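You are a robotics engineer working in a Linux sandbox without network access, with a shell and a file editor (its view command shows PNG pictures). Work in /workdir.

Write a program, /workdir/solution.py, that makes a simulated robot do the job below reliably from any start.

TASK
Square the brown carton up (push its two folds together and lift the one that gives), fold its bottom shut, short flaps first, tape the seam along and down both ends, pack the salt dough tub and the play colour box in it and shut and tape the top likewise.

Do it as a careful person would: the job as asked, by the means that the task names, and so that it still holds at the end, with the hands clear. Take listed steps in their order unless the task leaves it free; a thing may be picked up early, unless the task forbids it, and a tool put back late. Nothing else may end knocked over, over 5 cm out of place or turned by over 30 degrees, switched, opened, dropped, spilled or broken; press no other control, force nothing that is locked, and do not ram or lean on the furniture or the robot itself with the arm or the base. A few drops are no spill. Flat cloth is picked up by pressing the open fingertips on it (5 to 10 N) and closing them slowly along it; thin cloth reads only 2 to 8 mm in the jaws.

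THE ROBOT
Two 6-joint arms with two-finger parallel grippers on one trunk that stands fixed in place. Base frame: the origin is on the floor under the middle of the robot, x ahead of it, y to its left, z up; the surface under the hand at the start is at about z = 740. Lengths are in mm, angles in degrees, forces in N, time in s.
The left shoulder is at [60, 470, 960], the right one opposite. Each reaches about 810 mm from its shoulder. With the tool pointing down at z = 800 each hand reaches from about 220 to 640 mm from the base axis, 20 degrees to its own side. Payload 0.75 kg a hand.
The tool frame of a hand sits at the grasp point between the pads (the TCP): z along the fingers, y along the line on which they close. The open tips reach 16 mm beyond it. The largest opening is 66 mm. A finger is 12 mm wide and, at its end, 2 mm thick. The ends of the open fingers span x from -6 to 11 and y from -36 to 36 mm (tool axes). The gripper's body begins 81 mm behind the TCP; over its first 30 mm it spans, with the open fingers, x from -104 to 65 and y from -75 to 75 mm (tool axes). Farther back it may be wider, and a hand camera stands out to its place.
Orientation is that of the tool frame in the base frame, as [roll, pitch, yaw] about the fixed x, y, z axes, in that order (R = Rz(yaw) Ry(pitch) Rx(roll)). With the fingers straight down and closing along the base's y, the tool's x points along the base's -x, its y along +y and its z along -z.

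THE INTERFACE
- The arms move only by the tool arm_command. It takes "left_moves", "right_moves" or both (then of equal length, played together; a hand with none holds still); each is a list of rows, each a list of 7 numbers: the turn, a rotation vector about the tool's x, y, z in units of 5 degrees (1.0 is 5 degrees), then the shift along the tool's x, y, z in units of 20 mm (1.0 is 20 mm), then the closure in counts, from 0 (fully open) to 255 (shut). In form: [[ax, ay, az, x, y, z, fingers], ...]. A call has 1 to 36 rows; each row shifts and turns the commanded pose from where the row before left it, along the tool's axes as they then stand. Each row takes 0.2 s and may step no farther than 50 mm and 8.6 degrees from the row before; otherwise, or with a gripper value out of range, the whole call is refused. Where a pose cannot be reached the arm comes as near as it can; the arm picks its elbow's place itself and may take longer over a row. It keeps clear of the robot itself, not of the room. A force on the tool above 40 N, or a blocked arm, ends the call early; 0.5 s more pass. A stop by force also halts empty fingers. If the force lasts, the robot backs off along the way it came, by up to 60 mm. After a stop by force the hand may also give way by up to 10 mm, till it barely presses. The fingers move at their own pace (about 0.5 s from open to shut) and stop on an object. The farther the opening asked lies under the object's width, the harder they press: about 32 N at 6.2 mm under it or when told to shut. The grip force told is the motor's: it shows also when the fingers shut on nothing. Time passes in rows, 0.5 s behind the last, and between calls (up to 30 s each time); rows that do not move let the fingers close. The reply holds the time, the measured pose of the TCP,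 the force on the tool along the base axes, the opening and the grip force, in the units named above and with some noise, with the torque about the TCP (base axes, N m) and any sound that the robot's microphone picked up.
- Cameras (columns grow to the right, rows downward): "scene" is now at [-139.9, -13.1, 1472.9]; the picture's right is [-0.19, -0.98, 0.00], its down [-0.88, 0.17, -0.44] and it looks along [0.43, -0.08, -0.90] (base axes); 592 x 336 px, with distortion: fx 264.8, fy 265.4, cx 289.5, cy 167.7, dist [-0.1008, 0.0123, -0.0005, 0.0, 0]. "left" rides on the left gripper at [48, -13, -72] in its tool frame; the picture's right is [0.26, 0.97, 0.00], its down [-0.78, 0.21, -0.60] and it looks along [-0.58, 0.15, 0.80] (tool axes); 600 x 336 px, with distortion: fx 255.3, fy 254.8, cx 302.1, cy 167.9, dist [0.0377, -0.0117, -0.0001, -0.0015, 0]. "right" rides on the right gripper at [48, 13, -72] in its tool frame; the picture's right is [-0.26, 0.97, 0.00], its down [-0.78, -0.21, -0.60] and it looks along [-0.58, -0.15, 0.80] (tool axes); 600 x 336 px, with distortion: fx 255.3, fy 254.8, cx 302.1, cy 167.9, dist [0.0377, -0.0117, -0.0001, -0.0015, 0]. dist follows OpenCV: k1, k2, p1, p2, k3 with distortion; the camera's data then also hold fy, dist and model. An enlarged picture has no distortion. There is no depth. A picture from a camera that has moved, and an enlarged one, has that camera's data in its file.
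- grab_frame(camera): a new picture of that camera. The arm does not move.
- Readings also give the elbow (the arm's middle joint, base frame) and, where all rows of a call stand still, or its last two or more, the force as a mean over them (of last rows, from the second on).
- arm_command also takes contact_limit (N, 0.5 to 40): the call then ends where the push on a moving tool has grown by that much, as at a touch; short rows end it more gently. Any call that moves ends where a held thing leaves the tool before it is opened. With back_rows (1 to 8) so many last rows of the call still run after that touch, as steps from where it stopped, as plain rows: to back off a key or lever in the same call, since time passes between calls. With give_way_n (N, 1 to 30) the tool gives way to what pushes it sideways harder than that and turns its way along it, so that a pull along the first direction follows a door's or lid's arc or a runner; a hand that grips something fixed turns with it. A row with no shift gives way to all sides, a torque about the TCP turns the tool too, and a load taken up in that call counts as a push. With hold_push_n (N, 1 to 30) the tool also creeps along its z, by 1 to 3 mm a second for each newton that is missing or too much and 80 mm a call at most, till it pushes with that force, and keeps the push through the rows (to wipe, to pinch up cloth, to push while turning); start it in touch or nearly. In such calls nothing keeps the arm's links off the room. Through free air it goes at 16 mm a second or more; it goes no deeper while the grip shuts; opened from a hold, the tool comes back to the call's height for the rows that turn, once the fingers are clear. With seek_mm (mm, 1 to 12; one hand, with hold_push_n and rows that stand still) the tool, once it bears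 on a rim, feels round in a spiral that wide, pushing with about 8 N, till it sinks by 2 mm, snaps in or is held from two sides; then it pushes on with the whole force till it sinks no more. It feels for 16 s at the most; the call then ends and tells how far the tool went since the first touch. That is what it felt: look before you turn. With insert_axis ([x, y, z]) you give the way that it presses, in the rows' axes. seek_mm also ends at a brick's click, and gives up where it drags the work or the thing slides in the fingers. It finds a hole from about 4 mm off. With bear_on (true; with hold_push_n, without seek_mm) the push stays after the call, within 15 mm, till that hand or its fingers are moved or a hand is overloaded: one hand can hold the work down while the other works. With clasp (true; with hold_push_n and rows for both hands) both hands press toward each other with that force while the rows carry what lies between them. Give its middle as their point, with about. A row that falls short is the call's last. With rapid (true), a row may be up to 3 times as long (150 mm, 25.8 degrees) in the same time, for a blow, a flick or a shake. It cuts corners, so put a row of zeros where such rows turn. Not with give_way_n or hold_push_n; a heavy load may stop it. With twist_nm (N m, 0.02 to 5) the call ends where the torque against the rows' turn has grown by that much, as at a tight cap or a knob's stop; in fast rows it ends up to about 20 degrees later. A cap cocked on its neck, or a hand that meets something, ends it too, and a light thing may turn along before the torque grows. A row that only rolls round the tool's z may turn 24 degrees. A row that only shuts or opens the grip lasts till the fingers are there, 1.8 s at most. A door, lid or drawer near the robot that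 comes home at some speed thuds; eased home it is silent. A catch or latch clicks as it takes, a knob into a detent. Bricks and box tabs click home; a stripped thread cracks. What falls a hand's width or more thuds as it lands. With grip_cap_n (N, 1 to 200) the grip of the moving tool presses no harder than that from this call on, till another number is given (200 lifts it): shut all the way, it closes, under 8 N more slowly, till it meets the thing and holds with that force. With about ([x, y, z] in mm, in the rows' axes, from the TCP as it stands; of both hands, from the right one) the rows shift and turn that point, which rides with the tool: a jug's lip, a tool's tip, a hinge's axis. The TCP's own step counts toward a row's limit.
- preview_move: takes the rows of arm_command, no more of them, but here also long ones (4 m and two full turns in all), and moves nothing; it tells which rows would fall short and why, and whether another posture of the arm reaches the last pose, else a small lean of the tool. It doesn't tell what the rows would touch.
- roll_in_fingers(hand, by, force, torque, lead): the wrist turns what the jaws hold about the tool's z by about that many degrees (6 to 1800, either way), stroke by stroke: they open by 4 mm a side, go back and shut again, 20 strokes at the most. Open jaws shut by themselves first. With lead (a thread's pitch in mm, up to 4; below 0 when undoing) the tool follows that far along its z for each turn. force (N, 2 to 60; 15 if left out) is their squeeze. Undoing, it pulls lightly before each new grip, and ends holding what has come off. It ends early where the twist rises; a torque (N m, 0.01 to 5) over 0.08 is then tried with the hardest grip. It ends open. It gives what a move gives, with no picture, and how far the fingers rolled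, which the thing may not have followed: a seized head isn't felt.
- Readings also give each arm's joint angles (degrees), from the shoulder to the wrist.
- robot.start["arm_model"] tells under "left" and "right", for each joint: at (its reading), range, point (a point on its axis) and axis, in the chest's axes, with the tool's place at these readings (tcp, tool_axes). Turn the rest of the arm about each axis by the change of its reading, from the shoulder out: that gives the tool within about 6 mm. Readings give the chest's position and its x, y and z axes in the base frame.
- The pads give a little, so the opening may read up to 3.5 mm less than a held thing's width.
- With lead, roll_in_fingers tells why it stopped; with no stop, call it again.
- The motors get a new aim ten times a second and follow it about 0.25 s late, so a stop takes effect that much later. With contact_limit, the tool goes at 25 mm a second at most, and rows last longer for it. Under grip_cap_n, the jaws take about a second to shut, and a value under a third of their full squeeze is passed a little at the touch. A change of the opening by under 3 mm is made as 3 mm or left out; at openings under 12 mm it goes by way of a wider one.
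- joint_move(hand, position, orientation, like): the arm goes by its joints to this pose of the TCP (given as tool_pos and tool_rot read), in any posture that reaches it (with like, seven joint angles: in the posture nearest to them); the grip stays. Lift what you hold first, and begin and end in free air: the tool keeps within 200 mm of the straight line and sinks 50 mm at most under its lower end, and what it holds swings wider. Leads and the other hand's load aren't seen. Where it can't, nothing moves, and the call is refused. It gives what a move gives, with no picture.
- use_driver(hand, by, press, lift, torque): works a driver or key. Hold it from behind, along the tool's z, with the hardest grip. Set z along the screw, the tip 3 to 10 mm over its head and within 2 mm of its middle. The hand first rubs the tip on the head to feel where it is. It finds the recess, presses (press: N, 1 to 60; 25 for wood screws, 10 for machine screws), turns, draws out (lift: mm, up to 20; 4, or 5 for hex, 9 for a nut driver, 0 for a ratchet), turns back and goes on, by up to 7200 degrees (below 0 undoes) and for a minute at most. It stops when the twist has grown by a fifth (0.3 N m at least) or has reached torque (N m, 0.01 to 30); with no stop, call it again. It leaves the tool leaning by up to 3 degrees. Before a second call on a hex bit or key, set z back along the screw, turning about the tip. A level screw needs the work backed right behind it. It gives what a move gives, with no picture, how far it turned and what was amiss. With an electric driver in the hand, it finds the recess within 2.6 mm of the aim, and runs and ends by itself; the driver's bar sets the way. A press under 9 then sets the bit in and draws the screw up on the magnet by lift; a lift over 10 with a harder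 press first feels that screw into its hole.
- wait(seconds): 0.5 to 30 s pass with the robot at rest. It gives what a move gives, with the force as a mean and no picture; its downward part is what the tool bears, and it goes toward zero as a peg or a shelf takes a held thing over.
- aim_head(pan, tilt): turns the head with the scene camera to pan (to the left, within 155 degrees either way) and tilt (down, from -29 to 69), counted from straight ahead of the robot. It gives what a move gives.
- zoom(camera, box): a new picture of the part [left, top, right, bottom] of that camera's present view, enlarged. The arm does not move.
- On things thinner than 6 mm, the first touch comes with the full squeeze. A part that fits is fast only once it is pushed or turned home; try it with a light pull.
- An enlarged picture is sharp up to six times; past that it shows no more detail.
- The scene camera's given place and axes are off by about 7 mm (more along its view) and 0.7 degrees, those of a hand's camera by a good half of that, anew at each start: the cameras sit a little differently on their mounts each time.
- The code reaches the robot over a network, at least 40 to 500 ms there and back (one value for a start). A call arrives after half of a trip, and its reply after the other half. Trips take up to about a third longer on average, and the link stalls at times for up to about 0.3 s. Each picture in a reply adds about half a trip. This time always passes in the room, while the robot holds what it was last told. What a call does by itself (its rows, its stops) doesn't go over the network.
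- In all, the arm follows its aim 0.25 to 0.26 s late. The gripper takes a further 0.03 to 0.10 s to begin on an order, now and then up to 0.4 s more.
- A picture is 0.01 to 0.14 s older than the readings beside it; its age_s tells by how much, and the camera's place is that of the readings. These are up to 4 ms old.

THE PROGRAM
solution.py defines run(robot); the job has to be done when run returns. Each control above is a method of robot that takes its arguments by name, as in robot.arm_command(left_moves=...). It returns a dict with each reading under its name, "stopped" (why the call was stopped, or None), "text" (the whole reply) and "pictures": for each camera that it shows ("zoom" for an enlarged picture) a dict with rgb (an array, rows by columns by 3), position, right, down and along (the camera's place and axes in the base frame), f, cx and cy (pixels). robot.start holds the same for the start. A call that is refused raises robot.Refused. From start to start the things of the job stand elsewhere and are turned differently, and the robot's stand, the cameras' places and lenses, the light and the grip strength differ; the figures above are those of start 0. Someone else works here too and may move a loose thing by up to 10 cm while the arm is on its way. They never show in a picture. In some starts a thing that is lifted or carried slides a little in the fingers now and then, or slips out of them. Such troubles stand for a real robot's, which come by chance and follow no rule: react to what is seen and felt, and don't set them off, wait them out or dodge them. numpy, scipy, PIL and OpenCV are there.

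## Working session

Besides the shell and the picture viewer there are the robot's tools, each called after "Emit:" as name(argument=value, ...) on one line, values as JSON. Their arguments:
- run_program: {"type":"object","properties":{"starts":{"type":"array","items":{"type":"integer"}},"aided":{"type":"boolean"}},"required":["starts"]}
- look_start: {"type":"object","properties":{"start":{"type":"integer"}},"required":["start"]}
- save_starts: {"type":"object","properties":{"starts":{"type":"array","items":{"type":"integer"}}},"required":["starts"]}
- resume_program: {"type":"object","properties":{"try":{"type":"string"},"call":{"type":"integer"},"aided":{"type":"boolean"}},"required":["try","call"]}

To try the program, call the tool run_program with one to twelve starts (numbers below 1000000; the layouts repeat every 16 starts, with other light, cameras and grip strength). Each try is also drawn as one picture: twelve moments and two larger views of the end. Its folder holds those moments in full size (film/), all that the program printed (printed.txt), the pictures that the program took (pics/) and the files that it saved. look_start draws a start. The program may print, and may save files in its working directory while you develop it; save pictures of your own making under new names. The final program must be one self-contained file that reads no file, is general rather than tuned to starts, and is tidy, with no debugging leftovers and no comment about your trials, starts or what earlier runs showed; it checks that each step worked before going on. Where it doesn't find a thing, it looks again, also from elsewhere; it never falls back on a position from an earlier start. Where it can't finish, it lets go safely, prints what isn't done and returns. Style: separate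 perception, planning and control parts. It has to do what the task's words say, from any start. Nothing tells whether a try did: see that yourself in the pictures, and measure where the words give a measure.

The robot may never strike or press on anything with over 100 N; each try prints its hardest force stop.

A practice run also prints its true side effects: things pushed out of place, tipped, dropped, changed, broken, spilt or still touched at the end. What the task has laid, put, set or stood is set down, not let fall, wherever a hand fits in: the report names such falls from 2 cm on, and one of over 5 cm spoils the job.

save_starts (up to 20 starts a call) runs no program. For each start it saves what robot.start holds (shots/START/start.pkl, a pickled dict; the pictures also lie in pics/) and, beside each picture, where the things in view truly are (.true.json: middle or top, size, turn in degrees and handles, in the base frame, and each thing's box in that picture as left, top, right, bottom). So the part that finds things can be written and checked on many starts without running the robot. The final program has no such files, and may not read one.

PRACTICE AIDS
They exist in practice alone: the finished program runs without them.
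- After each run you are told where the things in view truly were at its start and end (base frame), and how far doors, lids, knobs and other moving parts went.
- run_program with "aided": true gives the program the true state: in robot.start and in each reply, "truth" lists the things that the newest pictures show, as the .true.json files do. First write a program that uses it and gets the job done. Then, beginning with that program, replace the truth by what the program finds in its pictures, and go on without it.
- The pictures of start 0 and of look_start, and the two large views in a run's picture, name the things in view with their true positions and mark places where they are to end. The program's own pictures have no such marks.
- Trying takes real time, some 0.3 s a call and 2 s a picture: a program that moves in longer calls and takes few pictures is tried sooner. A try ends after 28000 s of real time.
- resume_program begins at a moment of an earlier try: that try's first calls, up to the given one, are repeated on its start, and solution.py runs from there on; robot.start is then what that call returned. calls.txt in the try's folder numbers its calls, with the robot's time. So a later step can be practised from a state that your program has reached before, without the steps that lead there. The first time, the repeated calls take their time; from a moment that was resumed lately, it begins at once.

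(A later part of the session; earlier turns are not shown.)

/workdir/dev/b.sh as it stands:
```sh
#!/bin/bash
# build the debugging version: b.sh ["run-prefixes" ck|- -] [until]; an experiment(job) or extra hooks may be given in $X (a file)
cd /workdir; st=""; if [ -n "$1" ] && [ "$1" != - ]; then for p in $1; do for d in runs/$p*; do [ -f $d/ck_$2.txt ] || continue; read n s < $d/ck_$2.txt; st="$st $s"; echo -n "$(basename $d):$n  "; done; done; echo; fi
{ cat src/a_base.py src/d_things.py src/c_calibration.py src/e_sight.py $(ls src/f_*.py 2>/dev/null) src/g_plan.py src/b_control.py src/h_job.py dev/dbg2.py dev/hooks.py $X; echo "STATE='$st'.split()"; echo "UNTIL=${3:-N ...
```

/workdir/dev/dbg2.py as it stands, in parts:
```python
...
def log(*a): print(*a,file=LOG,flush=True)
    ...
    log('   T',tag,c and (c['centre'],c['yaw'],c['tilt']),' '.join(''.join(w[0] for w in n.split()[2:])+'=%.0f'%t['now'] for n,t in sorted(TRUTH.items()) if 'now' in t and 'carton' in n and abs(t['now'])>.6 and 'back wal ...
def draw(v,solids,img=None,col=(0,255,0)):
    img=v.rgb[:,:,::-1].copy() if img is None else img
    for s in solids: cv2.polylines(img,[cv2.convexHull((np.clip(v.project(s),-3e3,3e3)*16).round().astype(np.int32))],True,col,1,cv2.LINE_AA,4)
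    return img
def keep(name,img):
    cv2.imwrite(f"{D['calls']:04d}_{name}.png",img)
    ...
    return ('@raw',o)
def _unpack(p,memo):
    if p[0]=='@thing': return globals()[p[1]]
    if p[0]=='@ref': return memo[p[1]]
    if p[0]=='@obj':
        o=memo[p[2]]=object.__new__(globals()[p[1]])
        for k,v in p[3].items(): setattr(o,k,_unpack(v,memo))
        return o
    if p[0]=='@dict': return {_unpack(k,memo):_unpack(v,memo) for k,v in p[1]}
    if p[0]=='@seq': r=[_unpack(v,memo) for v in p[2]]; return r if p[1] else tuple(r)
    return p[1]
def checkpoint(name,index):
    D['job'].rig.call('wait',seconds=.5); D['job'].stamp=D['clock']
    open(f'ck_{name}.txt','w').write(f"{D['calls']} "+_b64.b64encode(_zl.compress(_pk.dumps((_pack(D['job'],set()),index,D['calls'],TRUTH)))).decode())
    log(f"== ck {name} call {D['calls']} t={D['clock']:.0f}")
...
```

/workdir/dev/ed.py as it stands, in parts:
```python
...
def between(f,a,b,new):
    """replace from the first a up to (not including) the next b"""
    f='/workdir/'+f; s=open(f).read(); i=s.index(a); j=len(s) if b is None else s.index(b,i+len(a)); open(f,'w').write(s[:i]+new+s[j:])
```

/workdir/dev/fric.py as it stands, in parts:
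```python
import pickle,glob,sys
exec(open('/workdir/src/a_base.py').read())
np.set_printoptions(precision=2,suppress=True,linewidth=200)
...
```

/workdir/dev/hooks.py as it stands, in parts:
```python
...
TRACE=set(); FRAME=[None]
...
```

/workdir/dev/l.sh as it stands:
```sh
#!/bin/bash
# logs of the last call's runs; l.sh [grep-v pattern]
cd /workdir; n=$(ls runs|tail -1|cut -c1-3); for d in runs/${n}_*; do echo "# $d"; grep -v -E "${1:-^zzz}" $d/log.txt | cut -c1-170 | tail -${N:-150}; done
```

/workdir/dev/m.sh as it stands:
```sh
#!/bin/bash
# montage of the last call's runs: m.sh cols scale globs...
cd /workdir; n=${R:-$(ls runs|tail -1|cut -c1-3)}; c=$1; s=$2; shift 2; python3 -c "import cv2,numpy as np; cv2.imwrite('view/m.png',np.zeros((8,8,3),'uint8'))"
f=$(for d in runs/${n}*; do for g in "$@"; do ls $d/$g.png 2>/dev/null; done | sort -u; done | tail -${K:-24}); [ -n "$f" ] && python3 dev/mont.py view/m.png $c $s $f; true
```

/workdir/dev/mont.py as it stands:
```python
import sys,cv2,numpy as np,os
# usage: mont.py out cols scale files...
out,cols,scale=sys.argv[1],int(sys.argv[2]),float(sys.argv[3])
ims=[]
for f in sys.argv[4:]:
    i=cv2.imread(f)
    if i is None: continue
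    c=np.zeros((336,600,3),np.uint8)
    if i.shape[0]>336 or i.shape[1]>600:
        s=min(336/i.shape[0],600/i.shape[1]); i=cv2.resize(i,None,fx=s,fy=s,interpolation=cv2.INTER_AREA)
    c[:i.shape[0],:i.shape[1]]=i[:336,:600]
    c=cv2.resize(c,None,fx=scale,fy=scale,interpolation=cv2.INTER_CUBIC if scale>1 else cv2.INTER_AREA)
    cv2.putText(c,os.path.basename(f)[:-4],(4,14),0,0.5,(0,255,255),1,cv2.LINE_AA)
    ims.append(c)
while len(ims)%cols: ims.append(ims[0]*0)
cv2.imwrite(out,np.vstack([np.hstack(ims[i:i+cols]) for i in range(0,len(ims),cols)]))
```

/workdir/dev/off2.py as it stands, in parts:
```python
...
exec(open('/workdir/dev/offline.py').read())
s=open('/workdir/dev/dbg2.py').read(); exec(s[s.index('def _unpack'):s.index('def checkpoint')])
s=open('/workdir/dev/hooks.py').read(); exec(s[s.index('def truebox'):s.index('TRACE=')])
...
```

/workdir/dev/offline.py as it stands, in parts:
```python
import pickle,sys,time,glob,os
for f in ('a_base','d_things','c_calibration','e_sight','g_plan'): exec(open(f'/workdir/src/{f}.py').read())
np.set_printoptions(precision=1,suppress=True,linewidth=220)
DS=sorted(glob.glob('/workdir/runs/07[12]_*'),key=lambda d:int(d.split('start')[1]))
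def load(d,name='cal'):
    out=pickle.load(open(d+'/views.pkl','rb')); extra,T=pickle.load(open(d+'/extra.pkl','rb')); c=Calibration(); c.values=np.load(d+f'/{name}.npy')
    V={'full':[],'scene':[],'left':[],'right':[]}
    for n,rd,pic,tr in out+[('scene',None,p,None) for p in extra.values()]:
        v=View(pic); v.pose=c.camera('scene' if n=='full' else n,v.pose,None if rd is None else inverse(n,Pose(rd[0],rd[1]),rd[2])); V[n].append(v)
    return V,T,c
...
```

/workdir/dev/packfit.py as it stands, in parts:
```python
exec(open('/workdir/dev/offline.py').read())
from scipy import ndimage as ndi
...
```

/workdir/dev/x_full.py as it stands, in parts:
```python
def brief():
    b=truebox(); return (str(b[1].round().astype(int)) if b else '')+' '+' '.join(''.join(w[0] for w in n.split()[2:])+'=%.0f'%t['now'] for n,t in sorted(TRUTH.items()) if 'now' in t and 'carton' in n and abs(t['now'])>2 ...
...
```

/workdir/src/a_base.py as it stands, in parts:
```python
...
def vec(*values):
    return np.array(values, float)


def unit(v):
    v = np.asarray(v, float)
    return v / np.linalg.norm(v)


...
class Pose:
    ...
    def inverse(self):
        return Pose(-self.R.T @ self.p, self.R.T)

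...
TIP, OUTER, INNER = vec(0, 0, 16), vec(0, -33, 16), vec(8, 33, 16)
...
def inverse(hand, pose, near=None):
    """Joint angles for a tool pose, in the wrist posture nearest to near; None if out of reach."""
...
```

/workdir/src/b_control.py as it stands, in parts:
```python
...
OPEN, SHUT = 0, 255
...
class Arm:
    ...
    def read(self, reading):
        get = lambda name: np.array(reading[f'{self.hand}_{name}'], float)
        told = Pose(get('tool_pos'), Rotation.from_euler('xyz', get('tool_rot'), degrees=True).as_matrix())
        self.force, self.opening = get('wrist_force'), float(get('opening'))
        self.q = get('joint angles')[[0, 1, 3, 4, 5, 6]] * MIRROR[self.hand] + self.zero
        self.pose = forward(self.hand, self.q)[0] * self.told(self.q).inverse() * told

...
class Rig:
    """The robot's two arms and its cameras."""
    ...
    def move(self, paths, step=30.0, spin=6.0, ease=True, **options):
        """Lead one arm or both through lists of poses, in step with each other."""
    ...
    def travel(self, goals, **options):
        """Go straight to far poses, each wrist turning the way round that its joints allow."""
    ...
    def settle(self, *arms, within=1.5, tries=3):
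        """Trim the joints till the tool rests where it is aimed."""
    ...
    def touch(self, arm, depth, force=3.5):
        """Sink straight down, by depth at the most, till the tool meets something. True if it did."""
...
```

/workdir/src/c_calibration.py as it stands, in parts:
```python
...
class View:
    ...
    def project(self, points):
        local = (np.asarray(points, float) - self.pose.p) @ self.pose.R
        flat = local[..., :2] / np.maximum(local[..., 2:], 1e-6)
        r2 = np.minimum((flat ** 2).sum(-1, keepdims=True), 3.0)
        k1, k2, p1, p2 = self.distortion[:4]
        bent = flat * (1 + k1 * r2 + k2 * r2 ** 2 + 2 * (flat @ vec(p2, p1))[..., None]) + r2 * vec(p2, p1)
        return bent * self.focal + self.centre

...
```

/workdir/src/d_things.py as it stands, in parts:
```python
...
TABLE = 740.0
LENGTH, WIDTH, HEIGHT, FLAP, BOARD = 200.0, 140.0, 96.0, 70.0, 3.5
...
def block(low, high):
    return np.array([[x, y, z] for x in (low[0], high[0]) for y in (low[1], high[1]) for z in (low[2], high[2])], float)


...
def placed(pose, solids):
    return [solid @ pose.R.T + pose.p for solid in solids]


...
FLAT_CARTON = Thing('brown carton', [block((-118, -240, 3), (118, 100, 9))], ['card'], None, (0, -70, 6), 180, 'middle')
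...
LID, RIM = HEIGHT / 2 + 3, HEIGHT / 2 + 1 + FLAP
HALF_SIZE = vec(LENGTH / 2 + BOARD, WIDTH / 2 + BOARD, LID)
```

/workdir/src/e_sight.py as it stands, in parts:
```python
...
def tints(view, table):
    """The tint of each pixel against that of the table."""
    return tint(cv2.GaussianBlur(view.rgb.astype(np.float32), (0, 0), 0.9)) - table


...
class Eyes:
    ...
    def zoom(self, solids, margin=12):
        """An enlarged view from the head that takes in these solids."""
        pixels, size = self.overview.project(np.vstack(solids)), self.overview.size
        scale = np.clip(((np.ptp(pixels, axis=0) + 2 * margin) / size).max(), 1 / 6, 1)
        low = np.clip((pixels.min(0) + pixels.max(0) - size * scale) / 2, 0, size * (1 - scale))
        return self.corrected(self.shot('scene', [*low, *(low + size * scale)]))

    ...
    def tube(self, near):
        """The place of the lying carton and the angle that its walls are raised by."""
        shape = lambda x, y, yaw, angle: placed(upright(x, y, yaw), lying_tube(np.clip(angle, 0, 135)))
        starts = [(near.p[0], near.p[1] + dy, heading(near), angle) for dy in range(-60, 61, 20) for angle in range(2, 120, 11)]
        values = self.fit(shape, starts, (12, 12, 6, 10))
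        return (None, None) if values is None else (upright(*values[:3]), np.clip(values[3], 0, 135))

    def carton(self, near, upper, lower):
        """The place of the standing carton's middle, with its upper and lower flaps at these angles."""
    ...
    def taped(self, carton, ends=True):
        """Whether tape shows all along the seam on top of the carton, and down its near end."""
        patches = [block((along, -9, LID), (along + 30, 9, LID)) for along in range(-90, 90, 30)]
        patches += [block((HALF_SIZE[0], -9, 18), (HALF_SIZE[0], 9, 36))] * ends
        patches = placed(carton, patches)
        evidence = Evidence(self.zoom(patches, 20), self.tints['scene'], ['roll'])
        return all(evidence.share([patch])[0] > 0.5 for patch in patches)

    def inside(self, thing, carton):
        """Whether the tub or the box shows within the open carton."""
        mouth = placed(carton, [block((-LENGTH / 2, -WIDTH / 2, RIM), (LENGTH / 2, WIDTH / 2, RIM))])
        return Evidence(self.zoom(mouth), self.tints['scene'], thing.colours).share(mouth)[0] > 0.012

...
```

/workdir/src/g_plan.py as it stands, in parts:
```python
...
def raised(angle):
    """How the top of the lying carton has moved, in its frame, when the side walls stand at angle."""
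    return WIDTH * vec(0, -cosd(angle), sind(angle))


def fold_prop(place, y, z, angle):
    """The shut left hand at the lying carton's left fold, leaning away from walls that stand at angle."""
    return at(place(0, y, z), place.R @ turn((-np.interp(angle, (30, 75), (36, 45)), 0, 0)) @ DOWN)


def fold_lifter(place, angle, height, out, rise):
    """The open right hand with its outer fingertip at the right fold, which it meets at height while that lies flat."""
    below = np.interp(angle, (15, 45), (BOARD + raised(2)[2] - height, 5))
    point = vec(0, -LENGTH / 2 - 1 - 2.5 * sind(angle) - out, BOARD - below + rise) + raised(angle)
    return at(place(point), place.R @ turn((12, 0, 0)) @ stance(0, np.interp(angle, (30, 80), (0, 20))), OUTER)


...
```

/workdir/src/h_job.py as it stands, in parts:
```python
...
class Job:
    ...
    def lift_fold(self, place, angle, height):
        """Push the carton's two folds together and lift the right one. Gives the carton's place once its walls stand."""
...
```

View /workdir/view/m.png

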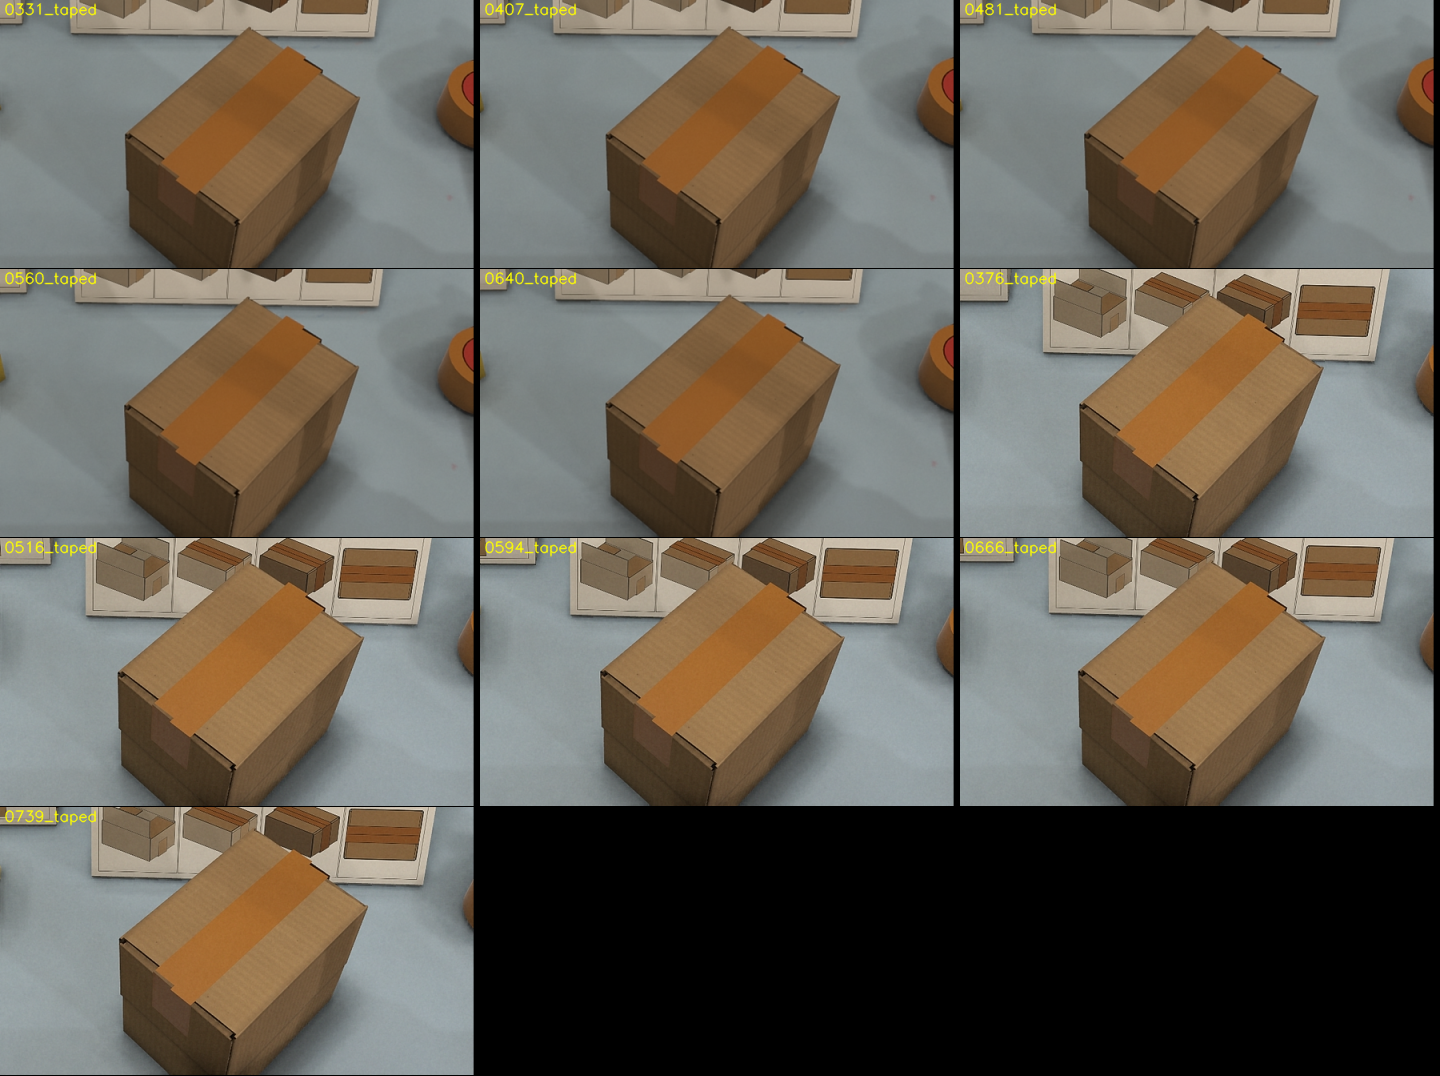

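```bash
cd /workdir && cat dev/offline.py; cat > /tmp/t1.py <<'E'
import sys,glob,pickle
exec(open('/workdir/dev/offline.py').read().split('def load')[0]) if False else None
src=''.join(open('/workdir/src/'+f).read() for f in ('a_base.py','d_things.py','c_calibration.py','e_sight.py','g_plan.py','b_control.py','h_job.py'))
exec(src)
d=open('/workdir/dev/dbg2.py').read(); exec(d[d.index('def _unpack'):d.index('def checkpoint')]); exec(d[d.index('def draw'):d.index('def keep')])
np.set_printoptions(precision=2,suppress=True,linewidth=200)
def loadp(f): return _unpack(pickle.load(open(f,'rb')),{})
E
cp /tmp/t1.py dev/off3.py; cat >> /tmp/t1.py <<'E'
for f in ['runs/114_start0/0331_taped.pkl','runs/114_start1/0376_taped.pkl']:
    v,t,a,T,r=loadp('/workdir/'+f); c=a[0]; s=tints(v,t['scene'])
    def med(sol):
        m=np.zeros(s.shape[:2],np.uint8); cv2.fillConvexPoly(m,cv2.convexHull(v.project(placed(c,[sol])[0]).round().astype(np.int32)),1); return np.median(s[m>0],0),s[m>0].std(0)
    for a_ in range(-90,90,30): print('top',a_,*med(block((a_,-9,LID),(a_+30,9,LID))),med(block((a_,40,LID),(a_+30,60,LID)))[0])
    for z in (36,18,0,-18): print('wall',z,*med(block((HALF_SIZE[0],-9,z-9),(HALF_SIZE[0],9,z+9))),med(block((HALF_SIZE[0],40,z-9),(HALF_SIZE[0],60,z+9)))[0],med(block((HALF_SIZE[0],-60,z-9),(HALF_SIZE[0],-40,z+9)))[0])
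E
python3 /tmp/t1.py
```

```text
import pickle,sys,time,glob,os
for f in ('a_base','d_things','c_calibration','e_sight','g_plan'): exec(open(f'/workdir/src/{f}.py').read())
np.set_printoptions(precision=1,suppress=True,linewidth=220)
DS=sorted(glob.glob('/workdir/runs/07[12]_*'),key=lambda d:int(d.split('start')[1]))
def load(d,name='cal'):
    out=pickle.load(open(d+'/views.pkl','rb')); extra,T=pickle.load(open(d+'/extra.pkl','rb')); c=Calibration(); c.values=np.load(d+f'/{name}.npy')
    V={'full':[],'scene':[],'left':[],'right':[]}
    for n,rd,pic,tr in out+[('scene',None,p,None) for p in extra.values()]:
        v=View(pic); v.pose=c.camera('scene' if n=='full' else n,v.pose,None if rd is None else inverse(n,Pose(rd[0],rd[1]),rd[2])); V[n].append(v)
    return V,T,c
def flat_truth(T):
    if 'brown carton' in T: t=T['brown carton']; return vec(*t['centre'][:2],t['yaw']+90)
    t=T['brown carton inside']; a=t['yaw']+90; return vec(*(vec(*t['top'][:2])+42*vec(cosd(a),sind(a))),a)
def draw(v,solids,img=None,col=(0,255,0)):
    img=v.rgb[:,:,::-1].copy() if img is None else img
    for s in solids: cv2.polylines(img,[cv2.convexHull((v.project(s)*16).round().astype(np.int32))],True,col,1,cv2.LINE_AA,4)
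    return img
def sheet(imgs,cols,scale=1,out='/workdir/view/m.png'):
    imgs=[cv2.resize(i,(int(600*scale),int(336*scale)),interpolation=cv2.INTER_AREA) for i in imgs]
    while len(imgs)%cols: imgs.append(imgs[0]*0)
    cv2.imwrite(out,np.vstack([np.hstack(imgs[i:i+cols]) for i in range(0,len(imgs),cols)]))
top -90 [ 0.53 -0.8  -0.01] [0.   0.01 0.01] [ 0.33 -0.41 -0.06]
top -60 [ 0.52 -0.78 -0.06] [0.   0.02 0.03] [ 0.33 -0.41 -0.08]
top -30 [ 0.52 -0.75 -0.08] [0.   0.01 0.01] [ 0.33 -0.41 -0.13]
top 0 [ 0.52 -0.76  0.01] [0.   0.01 0.03] [ 0.33 -0.41 -0.06]
top 30 [ 0.52 -0.76  0.03] [0.   0.01 0.  ] [ 0.33 -0.41 -0.03]
top 60 [ 0.51 -0.74  0.02] [0.   0.01 0.  ] [ 0.33 -0.4  -0.04]
wall 36 [ 0.4  -0.36 -0.59] [0.01 0.01 0.01] [ 0.34 -0.44 -0.76] [ 0.33 -0.43 -0.71]
wall 18 [ 0.39 -0.35 -0.59] [0.01 0.01 0.01] [ 0.33 -0.44 -0.77] [ 0.33 -0.43 -0.72]
wall 0 [ 0.38 -0.35 -0.6 ] [0.01 0.03 0.05] [ 0.34 -0.44 -0.79] [ 0.32 -0.43 -0.74]
wall -18 [ 0.32 -0.43 -0.76] [0.01 0.01 0.01] [ 0.33 -0.44 -0.81] [ 0.32 -0.42 -0.76]
top -90 [ 0.51 -0.8  -0.01] [0.01 0.02 0.01] [ 0.31 -0.41 -0.04]
top -60 [ 0.51 -0.78 -0.04] [0.01 0.01 0.01] [ 0.31 -0.41 -0.05]
top -30 [ 0.51 -0.77 -0.03] [0.01 0.01 0.02] [ 0.31 -0.41 -0.05]
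top 0 [ 0.5  -0.77  0.03] [0.01 0.01 0.01] [ 0.31 -0.41 -0.03]
top 30 [ 0.49 -0.75  0.04] [0.01 0.02 0.01] [ 0.31 -0.41 -0.01]
top 60 [ 0.48 -0.73  0.03] [0.01 0.01 0.01] [ 0.31 -0.41 -0.03]
wall 36 [ 0.36 -0.33 -0.59] [0.01 0.01 0.01] [ 0.31 -0.42 -0.76] [ 0.31 -0.43 -0.71]
wall 18 [ 0.36 -0.32 -0.59] [0.01 0.01 0.01] [ 0.31 -0.42 -0.78] [ 0.31 -0.42 -0.71]
wall 0 [ 0.35 -0.32 -0.61] [0.02 0.04 0.06] [ 0.31 -0.42 -0.81] [ 0.3  -0.41 -0.72]
wall -18 [ 0.3  -0.4  -0.77] [0.01 0.01 0.02] [ 0.31 -0.42 -0.88] [ 0.29 -0.4  -0.75]
```

```bash
cd /workdir && cat dev/ed.py; for s in 0 1 3; do echo "## $s"; awk '/== ck 4/,/== ck 5/' runs/114_start$s/log.txt | grep -v "see carton" | cut -c1-150 | head -60; done
```

```text
def sub(f,a,b,n=1):
    f='/workdir/'+f; s=open(f).read(); assert s.count(a)>=1,(f,a); open(f,'w').write(s.replace(a,b) if n==0 else s.replace(a,b,n))
def between(f,a,b,new):
    """replace from the first a up to (not including) the next b"""
    f='/workdir/'+f; s=open(f).read(); i=s.index(a); j=len(s) if b is None else s.index(b,i+len(a)); open(f,'w').write(s[:i]+new+s[j:])
## 0
== ck 4 call 112 t=184
   113 fit tube [405.8 -57.6   0.4  -7.2] ('true', array([411., -57.,   0.]))
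   147 fit tube [400.6  -0.8   1.9  -4. ] ('true', array([406.,   0.,   1.]))
   201 fit tube [408.  -60.1  -0.3  92.8] ('true', array([412., -58.,   1.]))
== ck 5 call 202 t=332
## 1
== ck 4 call 112 t=168
   113 fit tube [370.2 -82.4   0.6  -9. ] ('true', array([377., -82.,   0.]))
   151 fit tube [366.8 -72.3   0.7  42.7] ('true', array([374., -69.,   2.]))
   181 fit tube [365.9 -78.4   0.9  39.8] ('true', array([373., -76.,   2.]))
   213 fit tube [367.2 -86.1   3.5  29.7] ('true', array([374., -85.,   2.]))
   245 fit tube [365.4 -90.7   2.9  91.9] ('true', array([373., -90.,   3.]))
== ck 5 call 246 t=405
## 3
== ck 4 call 116 t=172
   117 fit tube [415.1 -84.    3.   -8.6] ('true', array([418., -81.,   3.]))
   150 fit tube [405.7 -31.2   3.9  -0.8] ('true', array([408., -28.,   4.]))
   197 fit tube [406.7 -19.3   0.8  -4.3] ('true', array([409., -15.,   1.]))
   244 fit tube [407.2 -16.6   0.4  -2.8] ('true', array([409., -14.,   1.]))
   290 fit tube [402.2 -16.    0.4  -2.3] ('true', array([404., -12.,   1.]))
   338 fit tube [404.3 -19.5  -0.2  -8. ] ('true', array([407., -16.,   0.]))
   386 fit tube [403.1 -14.4   1.   -4.7] ('true', array([405., -11.,   1.]))
   434 fit tube [403.1 -23.6  -0.4  -8.2] ('true', array([405., -21.,   0.]))
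   481 fit tube [404.  -23.7  -0.3 -11.5] ('true', array([408., -21.,   0.]))
   528 fit tube [397.4 -75.3   1.2  -9.7] ('true', array([400., -73.,   1.]))
CRASH Failed('the carton does not stay square') [('square_up', 1557), ('persist', 1284)]
   T crash [400 -75   1]  t0
```

```bash
cd /workdir && python3 - <<'E'
import sys; sys.path.insert(0,'dev')
from ed import *
between('src/e_sight.py','    def taped(self','    def inside(self','''    def taped(self, carton, ends=True):
        """Whether tape shows, against the card on both sides, all along the seam on top and down the near end."""
        view = self.zoom(placed(carton, [block(HALF_SIZE * (-1, -1, 0), HALF_SIZE)]), 12)
        seen = cv2.blur(tints(view, self.tints['scene']), (7, 7))[..., :2]
        tint_at = lambda *point: seen[tuple(np.clip(view.project(carton(*point)[None])[0], 0, view.size - 1).astype(int)[::-1])]
        places = [(along, LID, 0.15) for along in range(-80, 81, 20)] + [(HALF_SIZE[0], 24, 0.045)] * ends
        return all(np.linalg.norm(tint_at(along, 0, z) - tint_at(along, across, z)) > contrast
                   for along, z, contrast in places for across in (-48, 48))

''')
E
cat > /tmp/x.py <<'E'
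exec(open('/workdir/dev/x_full.py').read()) if False else None
def experiment(job):
    place,angle=job.eyes.tube(job.places[FLAT_CARTON])
    FRAME[0]=place; TRACE.add('lift_fold')
    p=Rig.play
    def play(self,m,**k):
        r=p(self,m,**k)
        if self.left.push[1]<-3:
            v=job.eyes.zoom([block(place(-50,40,0),place(50,140,40))],0); keep('L',v.rgb[:,:,::-1]); t=TRUTH['brown carton']; log('      ',place.inverse()(t['centre']),t['tilt'],brief())
        return r
    Rig.play=play
    r=job.lift_fold(place,2,6); log(r and r.p, job.floor.values())
E
X=/tmp/x.py dev/b.sh 114 4
```

```text
114_start0:112  114_start1:112  114_start2:113  114_start3:116  
```

Emit:
resume_program(try="114_start3", call=116, aided=true)

```text
start 3: the program ran to its end; ended at 216 s after 45 calls; force stops 0; side effects: none; picture: runs/115_start3/film.png
truly, at the start (base frame, mm): salt dough tub middle [433.0, 96.0, 771.0], turned 100.0 degrees; brown carton inside top [425.0, -122.0, 813.0], turned -77.0 degrees; play colour box middle [479.0, 200.0, 765.0], turned 19.0 degrees; pivot pin middle [443.0, 695.0, 780.0], turned 90.0 degrees; pin block middle [443.0, 695.0, 762.0], turned -90.0 degrees; catch dish middle [328.0, 690.0, 751.0], turned 90.0 degrees; brown carton left bottom flap middle [381.0, -102.0, 748.0], turned to 0.0 degrees (shut 90.0, open 0.0); brown carton front bottom flap middle [384.0, -132.0, 742.0], turned to 0.0 degrees (shut 90.0, open 0.0); press lever middle [456.0, 775.0, 756.0], turned -86.0 degrees; brown carton back bottom flap middle [416.0, -268.0, 751.0], turned to 0.0 degrees (shut 90.0, open 0.0); press stand middle [485.0, 565.0, 837.0], turned -90.0 degrees; brown carton left wall middle [459.0, -83.0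, 748.0], turned to 2.0 degrees (shut 90.0, open 0.0); brown carton back wall middle [498.0, -249.0, 751.0], turned to 178.0 degrees (shut 90.0, open 0.0); brown carton left top flap middle [537.0, -65.0, 748.0], turned to 0.0 degrees (shut 90.0, open 0.0); brown carton front top flap middle [547.0, -94.0, 742.0], turned to 0.0 degrees (shut 90.0, open 0.0); star die middle [338.0, 440.0, 747.0], turned 90.0 degrees
truly, at the end (base frame, mm): brown carton middle [410.0, -35.0, 742.0], turned -86.0 degrees; salt dough tub middle [353.0, 233.0, 771.0], turned 121.0 degrees; brown carton inside top [368.0, -37.0, 813.0], turned -86.0 degrees; play colour box middle [444.0, 250.0, 765.0], turned -44.0 degrees; brown carton right wall middle [421.0, -204.0, 744.0], turned to 2.0 degrees (shut 90.0, open 0.0); red tape gun middle [458.0, -443.0, 769.0], turned -3.0 degrees; brown carton left wall middle [408.0, -4.0, 748.0], turned to 2.0 degrees (shut 90.0, open 0.0); brown carton back wall middle [419.0, -174.0, 751.0], turned to 178.0 degrees (shut 90.0, open 0.0); brown carton right top flap middle [500.0, -199.0, 744.0], turned to 0.1 degrees (shut 90.0, open 0.0); brown carton left bottom flap middle [328.0, -9.0, 748.0], turned to 0.1 degrees (shut 90.0, open 0.0); brown carton left top flap middle [488.0, 1.0, 748.0], turned to 0.1 degrees (shut 90.0, open 0.0); brown carton back top flap middle [502.0, -169.0, 750.0], turned to 0.1 degrees (shut 90.0, open 0.0); brown carton back bottom flap middle [335.0, -179.0, 750.0], turned to 0.1 degrees (shut 90.0, open 0.0); brown carton front bottom flap middle [326.0, -40.0, 742.0], turned to 0.1 degrees (shut 90.0, open 0.0); brown carton front top flap middle [494.0, -29.0, 742.0], turned to 0.2 degrees (shut 90.0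, open 0.0); pin cap middle [423.0, 350.0, 749.0], turned 90.0 degrees
truly, parts that move: brown carton left bottom flap turns from 90 (shut) to 0 (open) degrees: 0 at the start, 0 to 0.1 on the way, 0.1 at the end; brown carton front bottom flap turns from 90 (shut) to 0 (open) degrees: 0 at the start, 0 to 0.1 on the way, 0.1 at the end; brown carton back bottom flap turns from 90 (shut) to 0 (open) degrees: 0 at the start, 0 to 0.1 on the way, 0.1 at the end; brown carton left wall turns from 90 (shut) to 0 (open) degrees: 2 at the start, 2 to 12.8 on the way, 2 at the end; brown carton back wall turns from 90 (shut) to 0 (open) degrees: 178 at the start, 167.2 to 178 on the way, 178 at the end; brown carton left top flap turns from 90 (shut) to 0 (open) degrees: 0 at the start, 0 to 0.1 on the way, 0.1 at the end; brown carton front top flap turns from 90 (shut) to 0 (open) degrees: 0 at the start, 0 to 0.2 on the way, 0.2 at the end; brown carton back top flap turns from 90 (shut) to 0 (open) degrees: 0 at the start, 0 to 0.1 on the way, 0.1 at the end
```

```bash
cd /workdir && dev/l.sh; dev/m.sh 3 0.7 '*_L'
```

```text
# runs/115_start3
   117 fit tube [415.2 -83.7   3.   -8.1] ('true', array([418., -81.,   3.]))
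   T  ([418.0, -81.0, 742.0], -87.0, 0) lw=2
118 :1471 L[0 123 170] e[0 -2 0] F[-6 8 0] R[0 -222 178] e[0 1 0] F[-8 -2 0] [418 -81 3]
119 :1472 L[-1 113 22] e[-1 -2 0] F[-5 6 4] R[-2 -222 27] e[-2 1 0] F[2 0 4] [418 -81 3]
122 :1477 L[1 110 -3] e[1 4 0] F[-6 11 10] R[3 -216 7] e[3 0 -3] F[-4 -2 1] [418 -81 3]
123 :1478 R[-1 -216 9] e[-1 -1 -1] F[7 1 -6] [418 -81 3]
124 :1478 R[0 -216 11] e[0 0 1] F[-1 -1 -6] [418 -81 3]
125 :1478 R[1 -214 11] e[1 1 1] F[8 2 -4] [418 -81 3]
126 :1479 L[3 105 -3] e[3 5 0] F[-7 11 7] R[2 -206 12] e[2 2 2] F[-7 -2 2] [418 -80 3]
127 :1491 L[0 100 -3] e[0 0 0] F[-2 8 3] R[1 -205 12] e[1 3 1] F[-5 -7 0] [417 -80 4]
       [2.  3.6 2. ] 0 [417 -80   4] 
129 :1491 L[0 100 -2] e[0 0 0] F[-3 15 5] R[1 -206 11] e[1 3 1] F[-6 -12 3] [416 -80 4]
       [1.  3.7 2. ] 0 [416 -80   4] 
131 :1491 L[-1 99 -3] e[-1 -1 0] F[0 17 4] R[1 -206 11] e[1 3 1] F[-4 -16 2] [416 -80 4]
       [1.  3.7 2. ] 0 [416 -80   4] 
133 :1491 L[0 98 -2] e[0 -2 0] F[1 18 5] R[1 -206 11] e[1 3 1] F[-5 -22 2] [416 -80 4]
       [1.  3.7 2. ] 0 [416 -80   4] 
135 :1502 L[-2 97 -2] e[-2 -1 0] F[-1 22 4] R[-1 -207 17] e[-1 5 0] F[9 -16 -5] [415 -82 4] tilt1
       [-0.1  1.7  4. ] 1 [415 -82   4]  tilt1
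137 :1502 L[-2 97 -2] e[-2 -2 0] F[-1 21 3] R[-3 -207 24] e[-3 5 -1] F[3 -18 -5] [414 -82 4] tilt2
       [-1.1  1.8  6. ] 2 [414 -82   4]  tilt2
139 :1502 L[-2 97 -2] e[-2 -2 0] F[-4 24 4] R[-3 -206 34] e[-3 4 -1] F[-1 -19 -5] [414 -82 4] tilt4
       [-1.1  1.8  9. ] 4 [414 -82   4]  tilt4
141 :1502 L[-3 96 -2] e[-3 -2 0] F[-4 18 3] R[-2 -204 51] e[-2 1 -2] F[-2 -15 -5] [414 -82 4] lw=5 tilt6
       [-1.1  1.8 12. ] 6 [414 -82   4] lw=5 tilt6
143 :1502 L[-3 96 -2] e[-3 -2 0] F[-3 13 5] R[0 -200 73] e[0 -5 -1] F[-1 -13 -4] [414 -82 4] lw=10 tilt7
       [-1.1  1.8 14. ] 7 [414 -82   4] lw=10 tilt7
145 :1506 R[-2 -203 50] e[-2 2 -3] F[2 -7 4] [414 -83 3] lw=13 tilt2
       [-1.1  0.8  5. ] 2 [414 -83   3] lw=13 tilt2
147 :1506 R[-3 -206 33] e[-3 4 -1] F[0 -5 4] [414 -83 3] lw=11
       [-1.1  0.8  2. ] 0 [414 -83   3] lw=11
149 :1506 R[-3 -208 23] e[-3 4 -2] F[0 -6 3] [414 -83 3] lw=6
       [-1.1  0.8  2. ] 0 [414 -83   3] lw=6
151 :1506 R[-3 -208 16] e[-3 4 -2] F[1 -5 4] [414 -83 4] lw=3
       [-1.1  0.8  2. ] 0 [414 -83   4] lw=3
153 :1506 R[-3 -209 11] e[-3 4 1] F[0 -5 5] [414 -83 3]
       [-1.1  0.8  2. ] 0 [414 -83   3] 
155 :1509 L[-2 95 -2] e[-2 -3 1] F[-2 6 4] R[-3 -210 9] e[-3 3 -1] F[-5 -4 5] [414 -84 3]
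       [-1.2 -0.2  2. ] 0 [414 -84   3] 
157 :1509 L[-3 96 -2] e[-3 -2 0] F[-4 6 4] R[-2 -209 9] e[-2 3 -2] F[3 -1 2] [413 -83 3]
       [-2.1  0.8  2. ] 0 [413 -83   3] 
159 :1509 L[-4 96 -2] e[-4 -3 0] F[-2 1 4] R[-1 -212 8] e[-1 1 -2] F[-1 0 2] [413 -84 3]
160 :1510 L[-3 123 -3] e[-3 0 -3] F[6 -7 -6] R[0 -227 10] e[0 1 0] F[8 3 -4] [411 -56 3]
161 :1511 L[-4 185 146] e[-4 1 -5] F[7 -6 -3] R[1 -229 132] e[1 -2 2] F[1 0 -5] [410 -35 4]
None dict_values([np.float64(-2.3468811007417116), np.float64(-2.622525182119375)])
DONE 215.9
```

View /workdir/view/m.png

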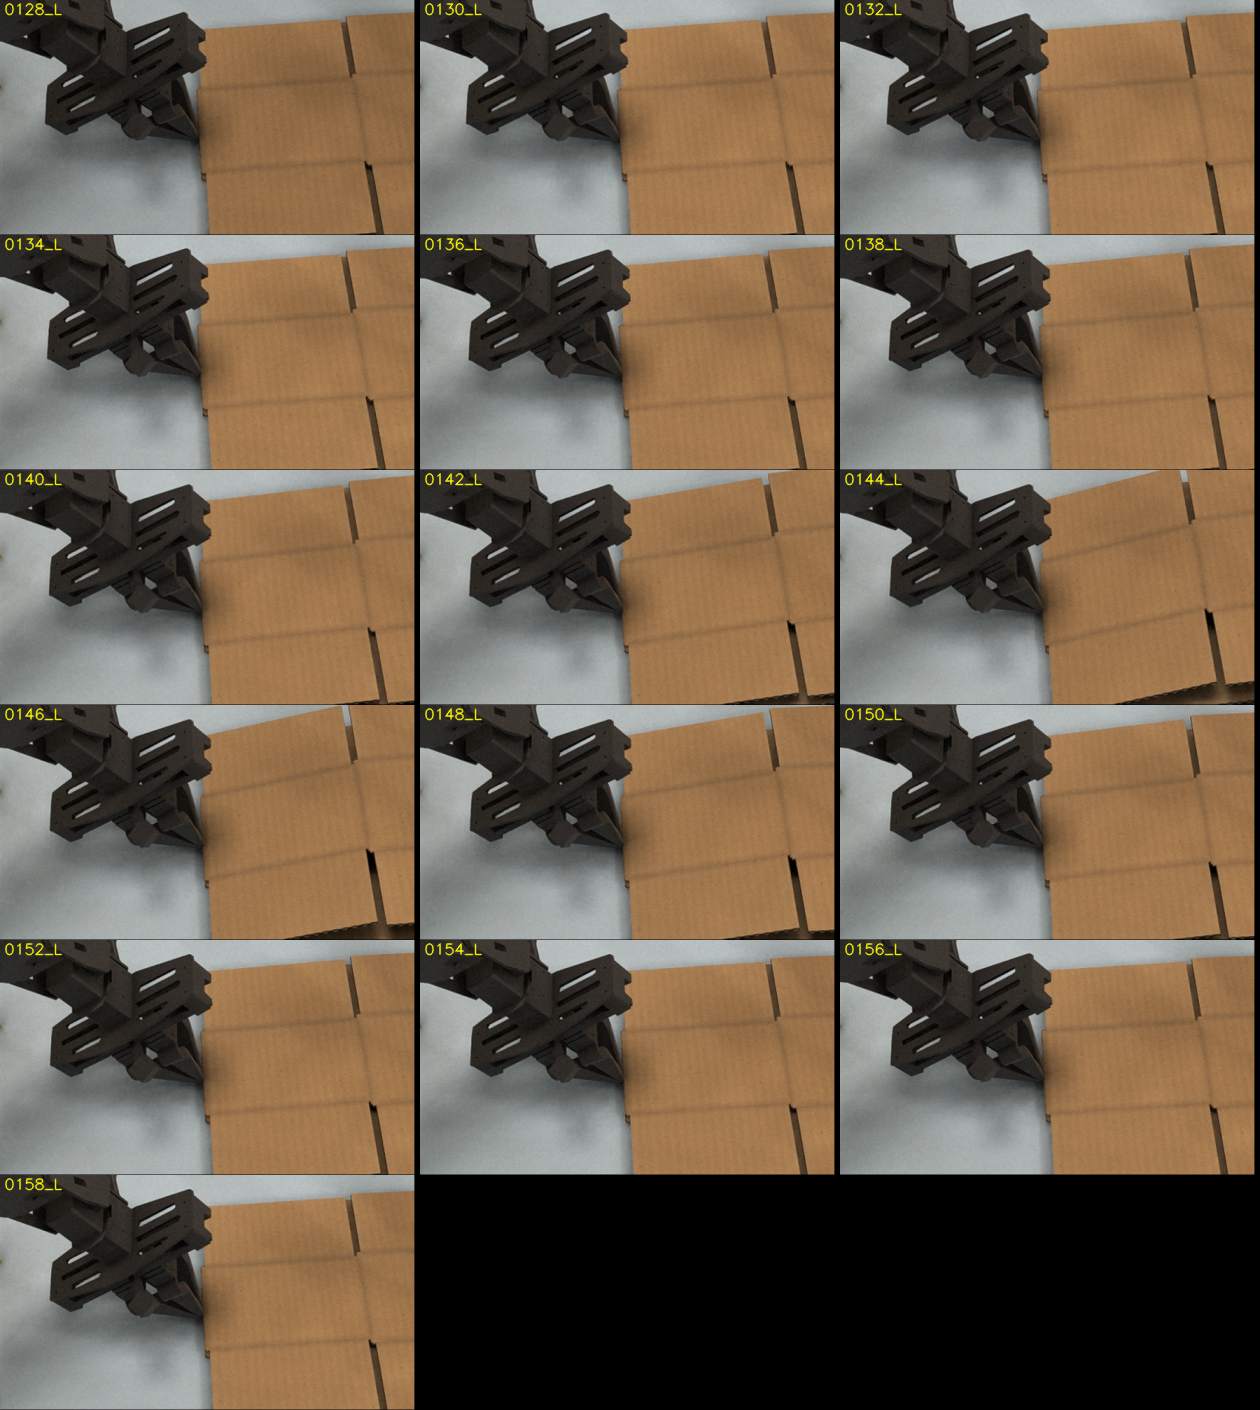

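```bash
cd /workdir && cat > dev/x_lift.py <<'E'
def experiment(job):
    place,angle=job.eyes.tube(job.places[FLAT_CARTON]); angle=2; height=6
    rig,left,right=job.rig,job.left,job.right
    def T(tag):
        v=job.eyes.zoom([block(place(-50,-250,0),place(50,140,40))],0); t=TRUTH['brown carton']; F=place
        log(tag,'L',F.inverse()(left.point())-floor[left]*Z,'R',F.inverse()(right.point(OUTER))-floor[right]*Z,'Fy %.0f %.0f'%((F.R.T@left.force)[1],(F.R.T@right.force)[1]),'y %.0f'%place.inverse()(t['centre'])[1],'tilt',t['tilt'],'lw',TRUTH['brown carton left wall']['now'])
    left.closure, right.closure = SHUT, OPEN
    floor = {left: 0.0, right: 0.0}
    prop = lambda y, rise=0.0, angle=0.0: fold_prop(place, y, floor[left] + rise, angle)
    lifter = lambda angle, out=0.0, rise=0.0: fold_lifter(place, angle, height, out, floor[right] + rise)
    rig.travel({left: prop(125, 170), right: lifter(angle, 14, 170 - raised(angle)[2])})
    rig.move({left: prop(115, 22), right: lifter(angle, 14, 14)})
    for arm, point in [(left, TIP), (right, OUTER)]:
        rig.touch(arm, 40); floor[arm] = arm.point(point)[2] - TABLE
    left.push = -3 * Z
    rig.move({left: [prop(115), prop(106)], right: [lifter(angle, 14), lifter(angle, 7)]}, step=8)
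    rig.settle(right, within=0.7)
    rig.move({left: prop(LENGTH / 2), right: lifter(angle)}, step=8)
    def go(angle,f):
        way = unit(LENGTH * Y - raised(angle)) * f
        left.push, right.push = place.R @ vec(0, -way[1], -3), place.R @ way
        rig.move({left:[prop(LENGTH/2)]*2,right:[lifter(angle)]*2},step=8); T(f'a{angle} f{f}')
    for a,f in SEQ: go(a,f)
SEQ=[(2,3),(2,6),(6,6),(10,6),(14,6),(14,10),(14,15),(14,20),(20,20),(30,15)]
E
X=dev/x_lift.py dev/b.sh 114 4
```

```text
114_start0:112  114_start1:112  114_start2:113  114_start3:116  
```

Emit:
resume_program(try="114_start3", call=116, aided=true)

```text
start 3: the program ran to its end; ended at 204 s after 30 calls; force stops 0; side effects: parcel is still touched; parcel right is still touched; parcel back is still touched; parcel left is still touched; picture: runs/116_start3/film.png
truly, at the start (base frame, mm): salt dough tub middle [433.0, 96.0, 771.0], turned 100.0 degrees; brown carton inside top [425.0, -122.0, 813.0], turned -77.0 degrees; play colour box middle [479.0, 200.0, 765.0], turned 19.0 degrees; pivot pin middle [443.0, 695.0, 780.0], turned 90.0 degrees; pin block middle [443.0, 695.0, 762.0], turned -90.0 degrees; catch dish middle [328.0, 690.0, 751.0], turned 90.0 degrees; brown carton left bottom flap middle [381.0, -102.0, 748.0], turned to 0.0 degrees (shut 90.0, open 0.0); brown carton front bottom flap middle [384.0, -132.0, 742.0], turned to 0.0 degrees (shut 90.0, open 0.0); press lever middle [456.0, 775.0, 756.0], turned -86.0 degrees; brown carton back bottom flap middle [416.0, -268.0, 751.0], turned to 0.0 degrees (shut 90.0, open 0.0); press stand middle [485.0, 565.0, 837.0], turned -90.0 degrees; brown carton left wall middle [459.0, -83.0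, 748.0], turned to 2.0 degrees (shut 90.0, open 0.0); brown carton back wall middle [498.0, -249.0, 751.0], turned to 178.0 degrees (shut 90.0, open 0.0); brown carton left top flap middle [537.0, -65.0, 748.0], turned to 0.0 degrees (shut 90.0, open 0.0); brown carton front top flap middle [547.0, -94.0, 742.0], turned to 0.0 degrees (shut 90.0, open 0.0); star die middle [338.0, 440.0, 747.0], turned 90.0 degrees
truly, at the end (base frame, mm): brown carton middle [415.0, -82.0, 742.0], turned -86.0 degrees; salt dough tub middle [353.0, 233.0, 771.0], turned 121.0 degrees; brown carton inside top [373.0, -85.0, 814.0], turned -86.0 degrees; play colour box middle [444.0, 250.0, 765.0], turned -44.0 degrees; brown carton back wall middle [423.0, -204.0, 815.0], turned to 150.5 degrees (shut 90.0, open 0.0); brown carton left wall middle [412.0, -43.0, 780.0], turned to 29.5 degrees (shut 90.0, open 0.0); brown carton right bottom flap middle [346.0, -249.0, 776.0], turned to 0.0 degrees (shut 90.0, open 0.0); brown carton right top flap middle [505.0, -239.0, 776.0], turned to -0.0 degrees (shut 90.0, open 0.0); brown carton left top flap middle [492.0, -37.0, 780.0], turned to 0.0 degrees (shut 90.0, open 0.0); brown carton left bottom flap middle [333.0, -48.0, 780.0], turned to 0.1 degrees (shut 90.0, open 0.0); brown carton back bottom flap middle [339.0, -209.0, 815.0], turned to 0.0 degrees (shut 90.0, open 0.0); brown carton back top flap middle [506.0, -199.0, 815.0], turned to 0.0 degrees (shut 90.0, open 0.0); brown carton front top flap middle [499.0, -77.0, 742.0], turned to 0.1 degrees (shut 90.0, open 0.0); brown carton front bottom flap middle [331.0, -88.0, 742.0], turned to 0.1 degrees (shut 90.0, open 0.0); red tape gun middle [458.0, -443.0, 769.0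], turned -3.0 degrees; pin cap middle [423.0, 350.0, 749.0], turned 90.0 degrees
truly, parts that move: brown carton left bottom flap turns from 90 (shut) to 0 (open) degrees: 0 at the start, 0 to 0.1 on the way, 0.1 at the end; brown carton front bottom flap turns from 90 (shut) to 0 (open) degrees: 0 at the start, 0 to 0.1 on the way, 0.1 at the end; brown carton back bottom flap turns from 90 (shut) to 0 (open) degrees: 0 at the start, 0 to 0 on the way, 0 at the end; brown carton left wall turns from 90 (shut) to 0 (open) degrees: 2 at the start, 2 to 29.5 on the way, 29.5 at the end; brown carton back wall turns from 90 (shut) to 0 (open) degrees: 178 at the start, 150.5 to 178 on the way, 150.5 at the end; brown carton left top flap turns from 90 (shut) to 0 (open) degrees: 0 at the start, 0 to 0 on the way, 0 at the end; brown carton front top flap turns from 90 (shut) to 0 (open) degrees: 0 at the start, 0 to 0.1 on the way, 0.1 at the end; brown carton right bottom flap turns from 90 (shut) to 0 (open) degrees: 0 at the start, 0 to 0 on the way, 0 at the end
```

```bash
cd /workdir && dev/l.sh
```

```text
# runs/116_start3
   117 fit tube [415.  -84.1   3.1  -6.8] ('true', array([418., -81.,   3.]))
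   T  ([418.0, -81.0, 742.0], -87.0, 0) lw=2
a2 f3 L [  2.5 102.7  -0.2] R [   1.5 -235.9    7.5] Fy 13 -3 y 6 tilt 0 lw 2.0
a2 f6 L [ -0.1 101.2  -0.4] R [   3.  -236.7    7.4] Fy 10 -6 y 5 tilt 0 lw 2.0
a6 f6 L [ -1.  100.1  -0.1] R [   2.5 -237.3   17.5] Fy 11 -5 y 4 tilt 2 lw 2.0
a10 f6 L [-1.  99.8 -0.1] R [   1.3 -237.1   25.5] Fy 10 -5 y 4 tilt 3 lw 2.0
a14 f6 L [-1.1 99.5 -0.1] R [   1.  -236.4   35.2] Fy 11 -6 y 4 tilt 5 lw 2.0
a14 f10 L [-1.4 99.6 -0.3] R [   1.5 -236.4   35.5] Fy 14 -8 y 4 tilt 5 lw 2.0
a14 f15 L [-0.3 98.7  0.1] R [   2.5 -236.2   36. ] Fy 13 -12 y 3 tilt 1 lw 10.5
a14 f20 L [-1.6 97.7  0. ] R [   1.6 -234.7   36.7] Fy 14 -17 y 2 tilt 0 lw 14.0
a20 f20 L [-1.7 97.7 -0.1] R [   0.5 -231.3   49.3] Fy 16 -16 y 2 tilt 0 lw 19.4
a30 f15 L [-0.8 97.1  0.1] R [   0.3 -221.6   71.2] Fy 10 -12 y 2 tilt 0 lw 29.5
DONE 203.8
```

```bash
cd /workdir && sed -i 's/^SEQ=.*/SEQ=[(2,3),(2,6),(8,6),(14,6),(14,10),(14,14),(14,18),(20,18),(30,11),(45,5),(60,2.5),(75,2.5),(87,2.5)]/; s/rig.move({left:\[prop(LENGTH\/2)\]\*2,right:\[lifter(angle)\]\*2},step=8)/rig.move({left:[prop(LENGTH\/2,angle=angle)]*2,right:[lifter(angle)]*2},step=8,spin=3)/' dev/x_lift.py && sed -i "s/'lw',TRUTH\['brown carton left wall'\]\['now'\])/'lw',TRUTH['brown carton left wall']['now'],'e',F.R.T@(right.point()-right.aim(TIP))); keep('L',job.eyes.zoom([block(place(-50,-250,0),place(50,140,140))],0).rgb[:,:,::-1]) if tag[1] in '4678' and tag[2]!=' ' else 0/" dev/x_lift.py && X=dev/x_lift.py dev/b.sh 114 4
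```

```text
114_start0:112  114_start1:112  114_start2:113  114_start3:116  
```

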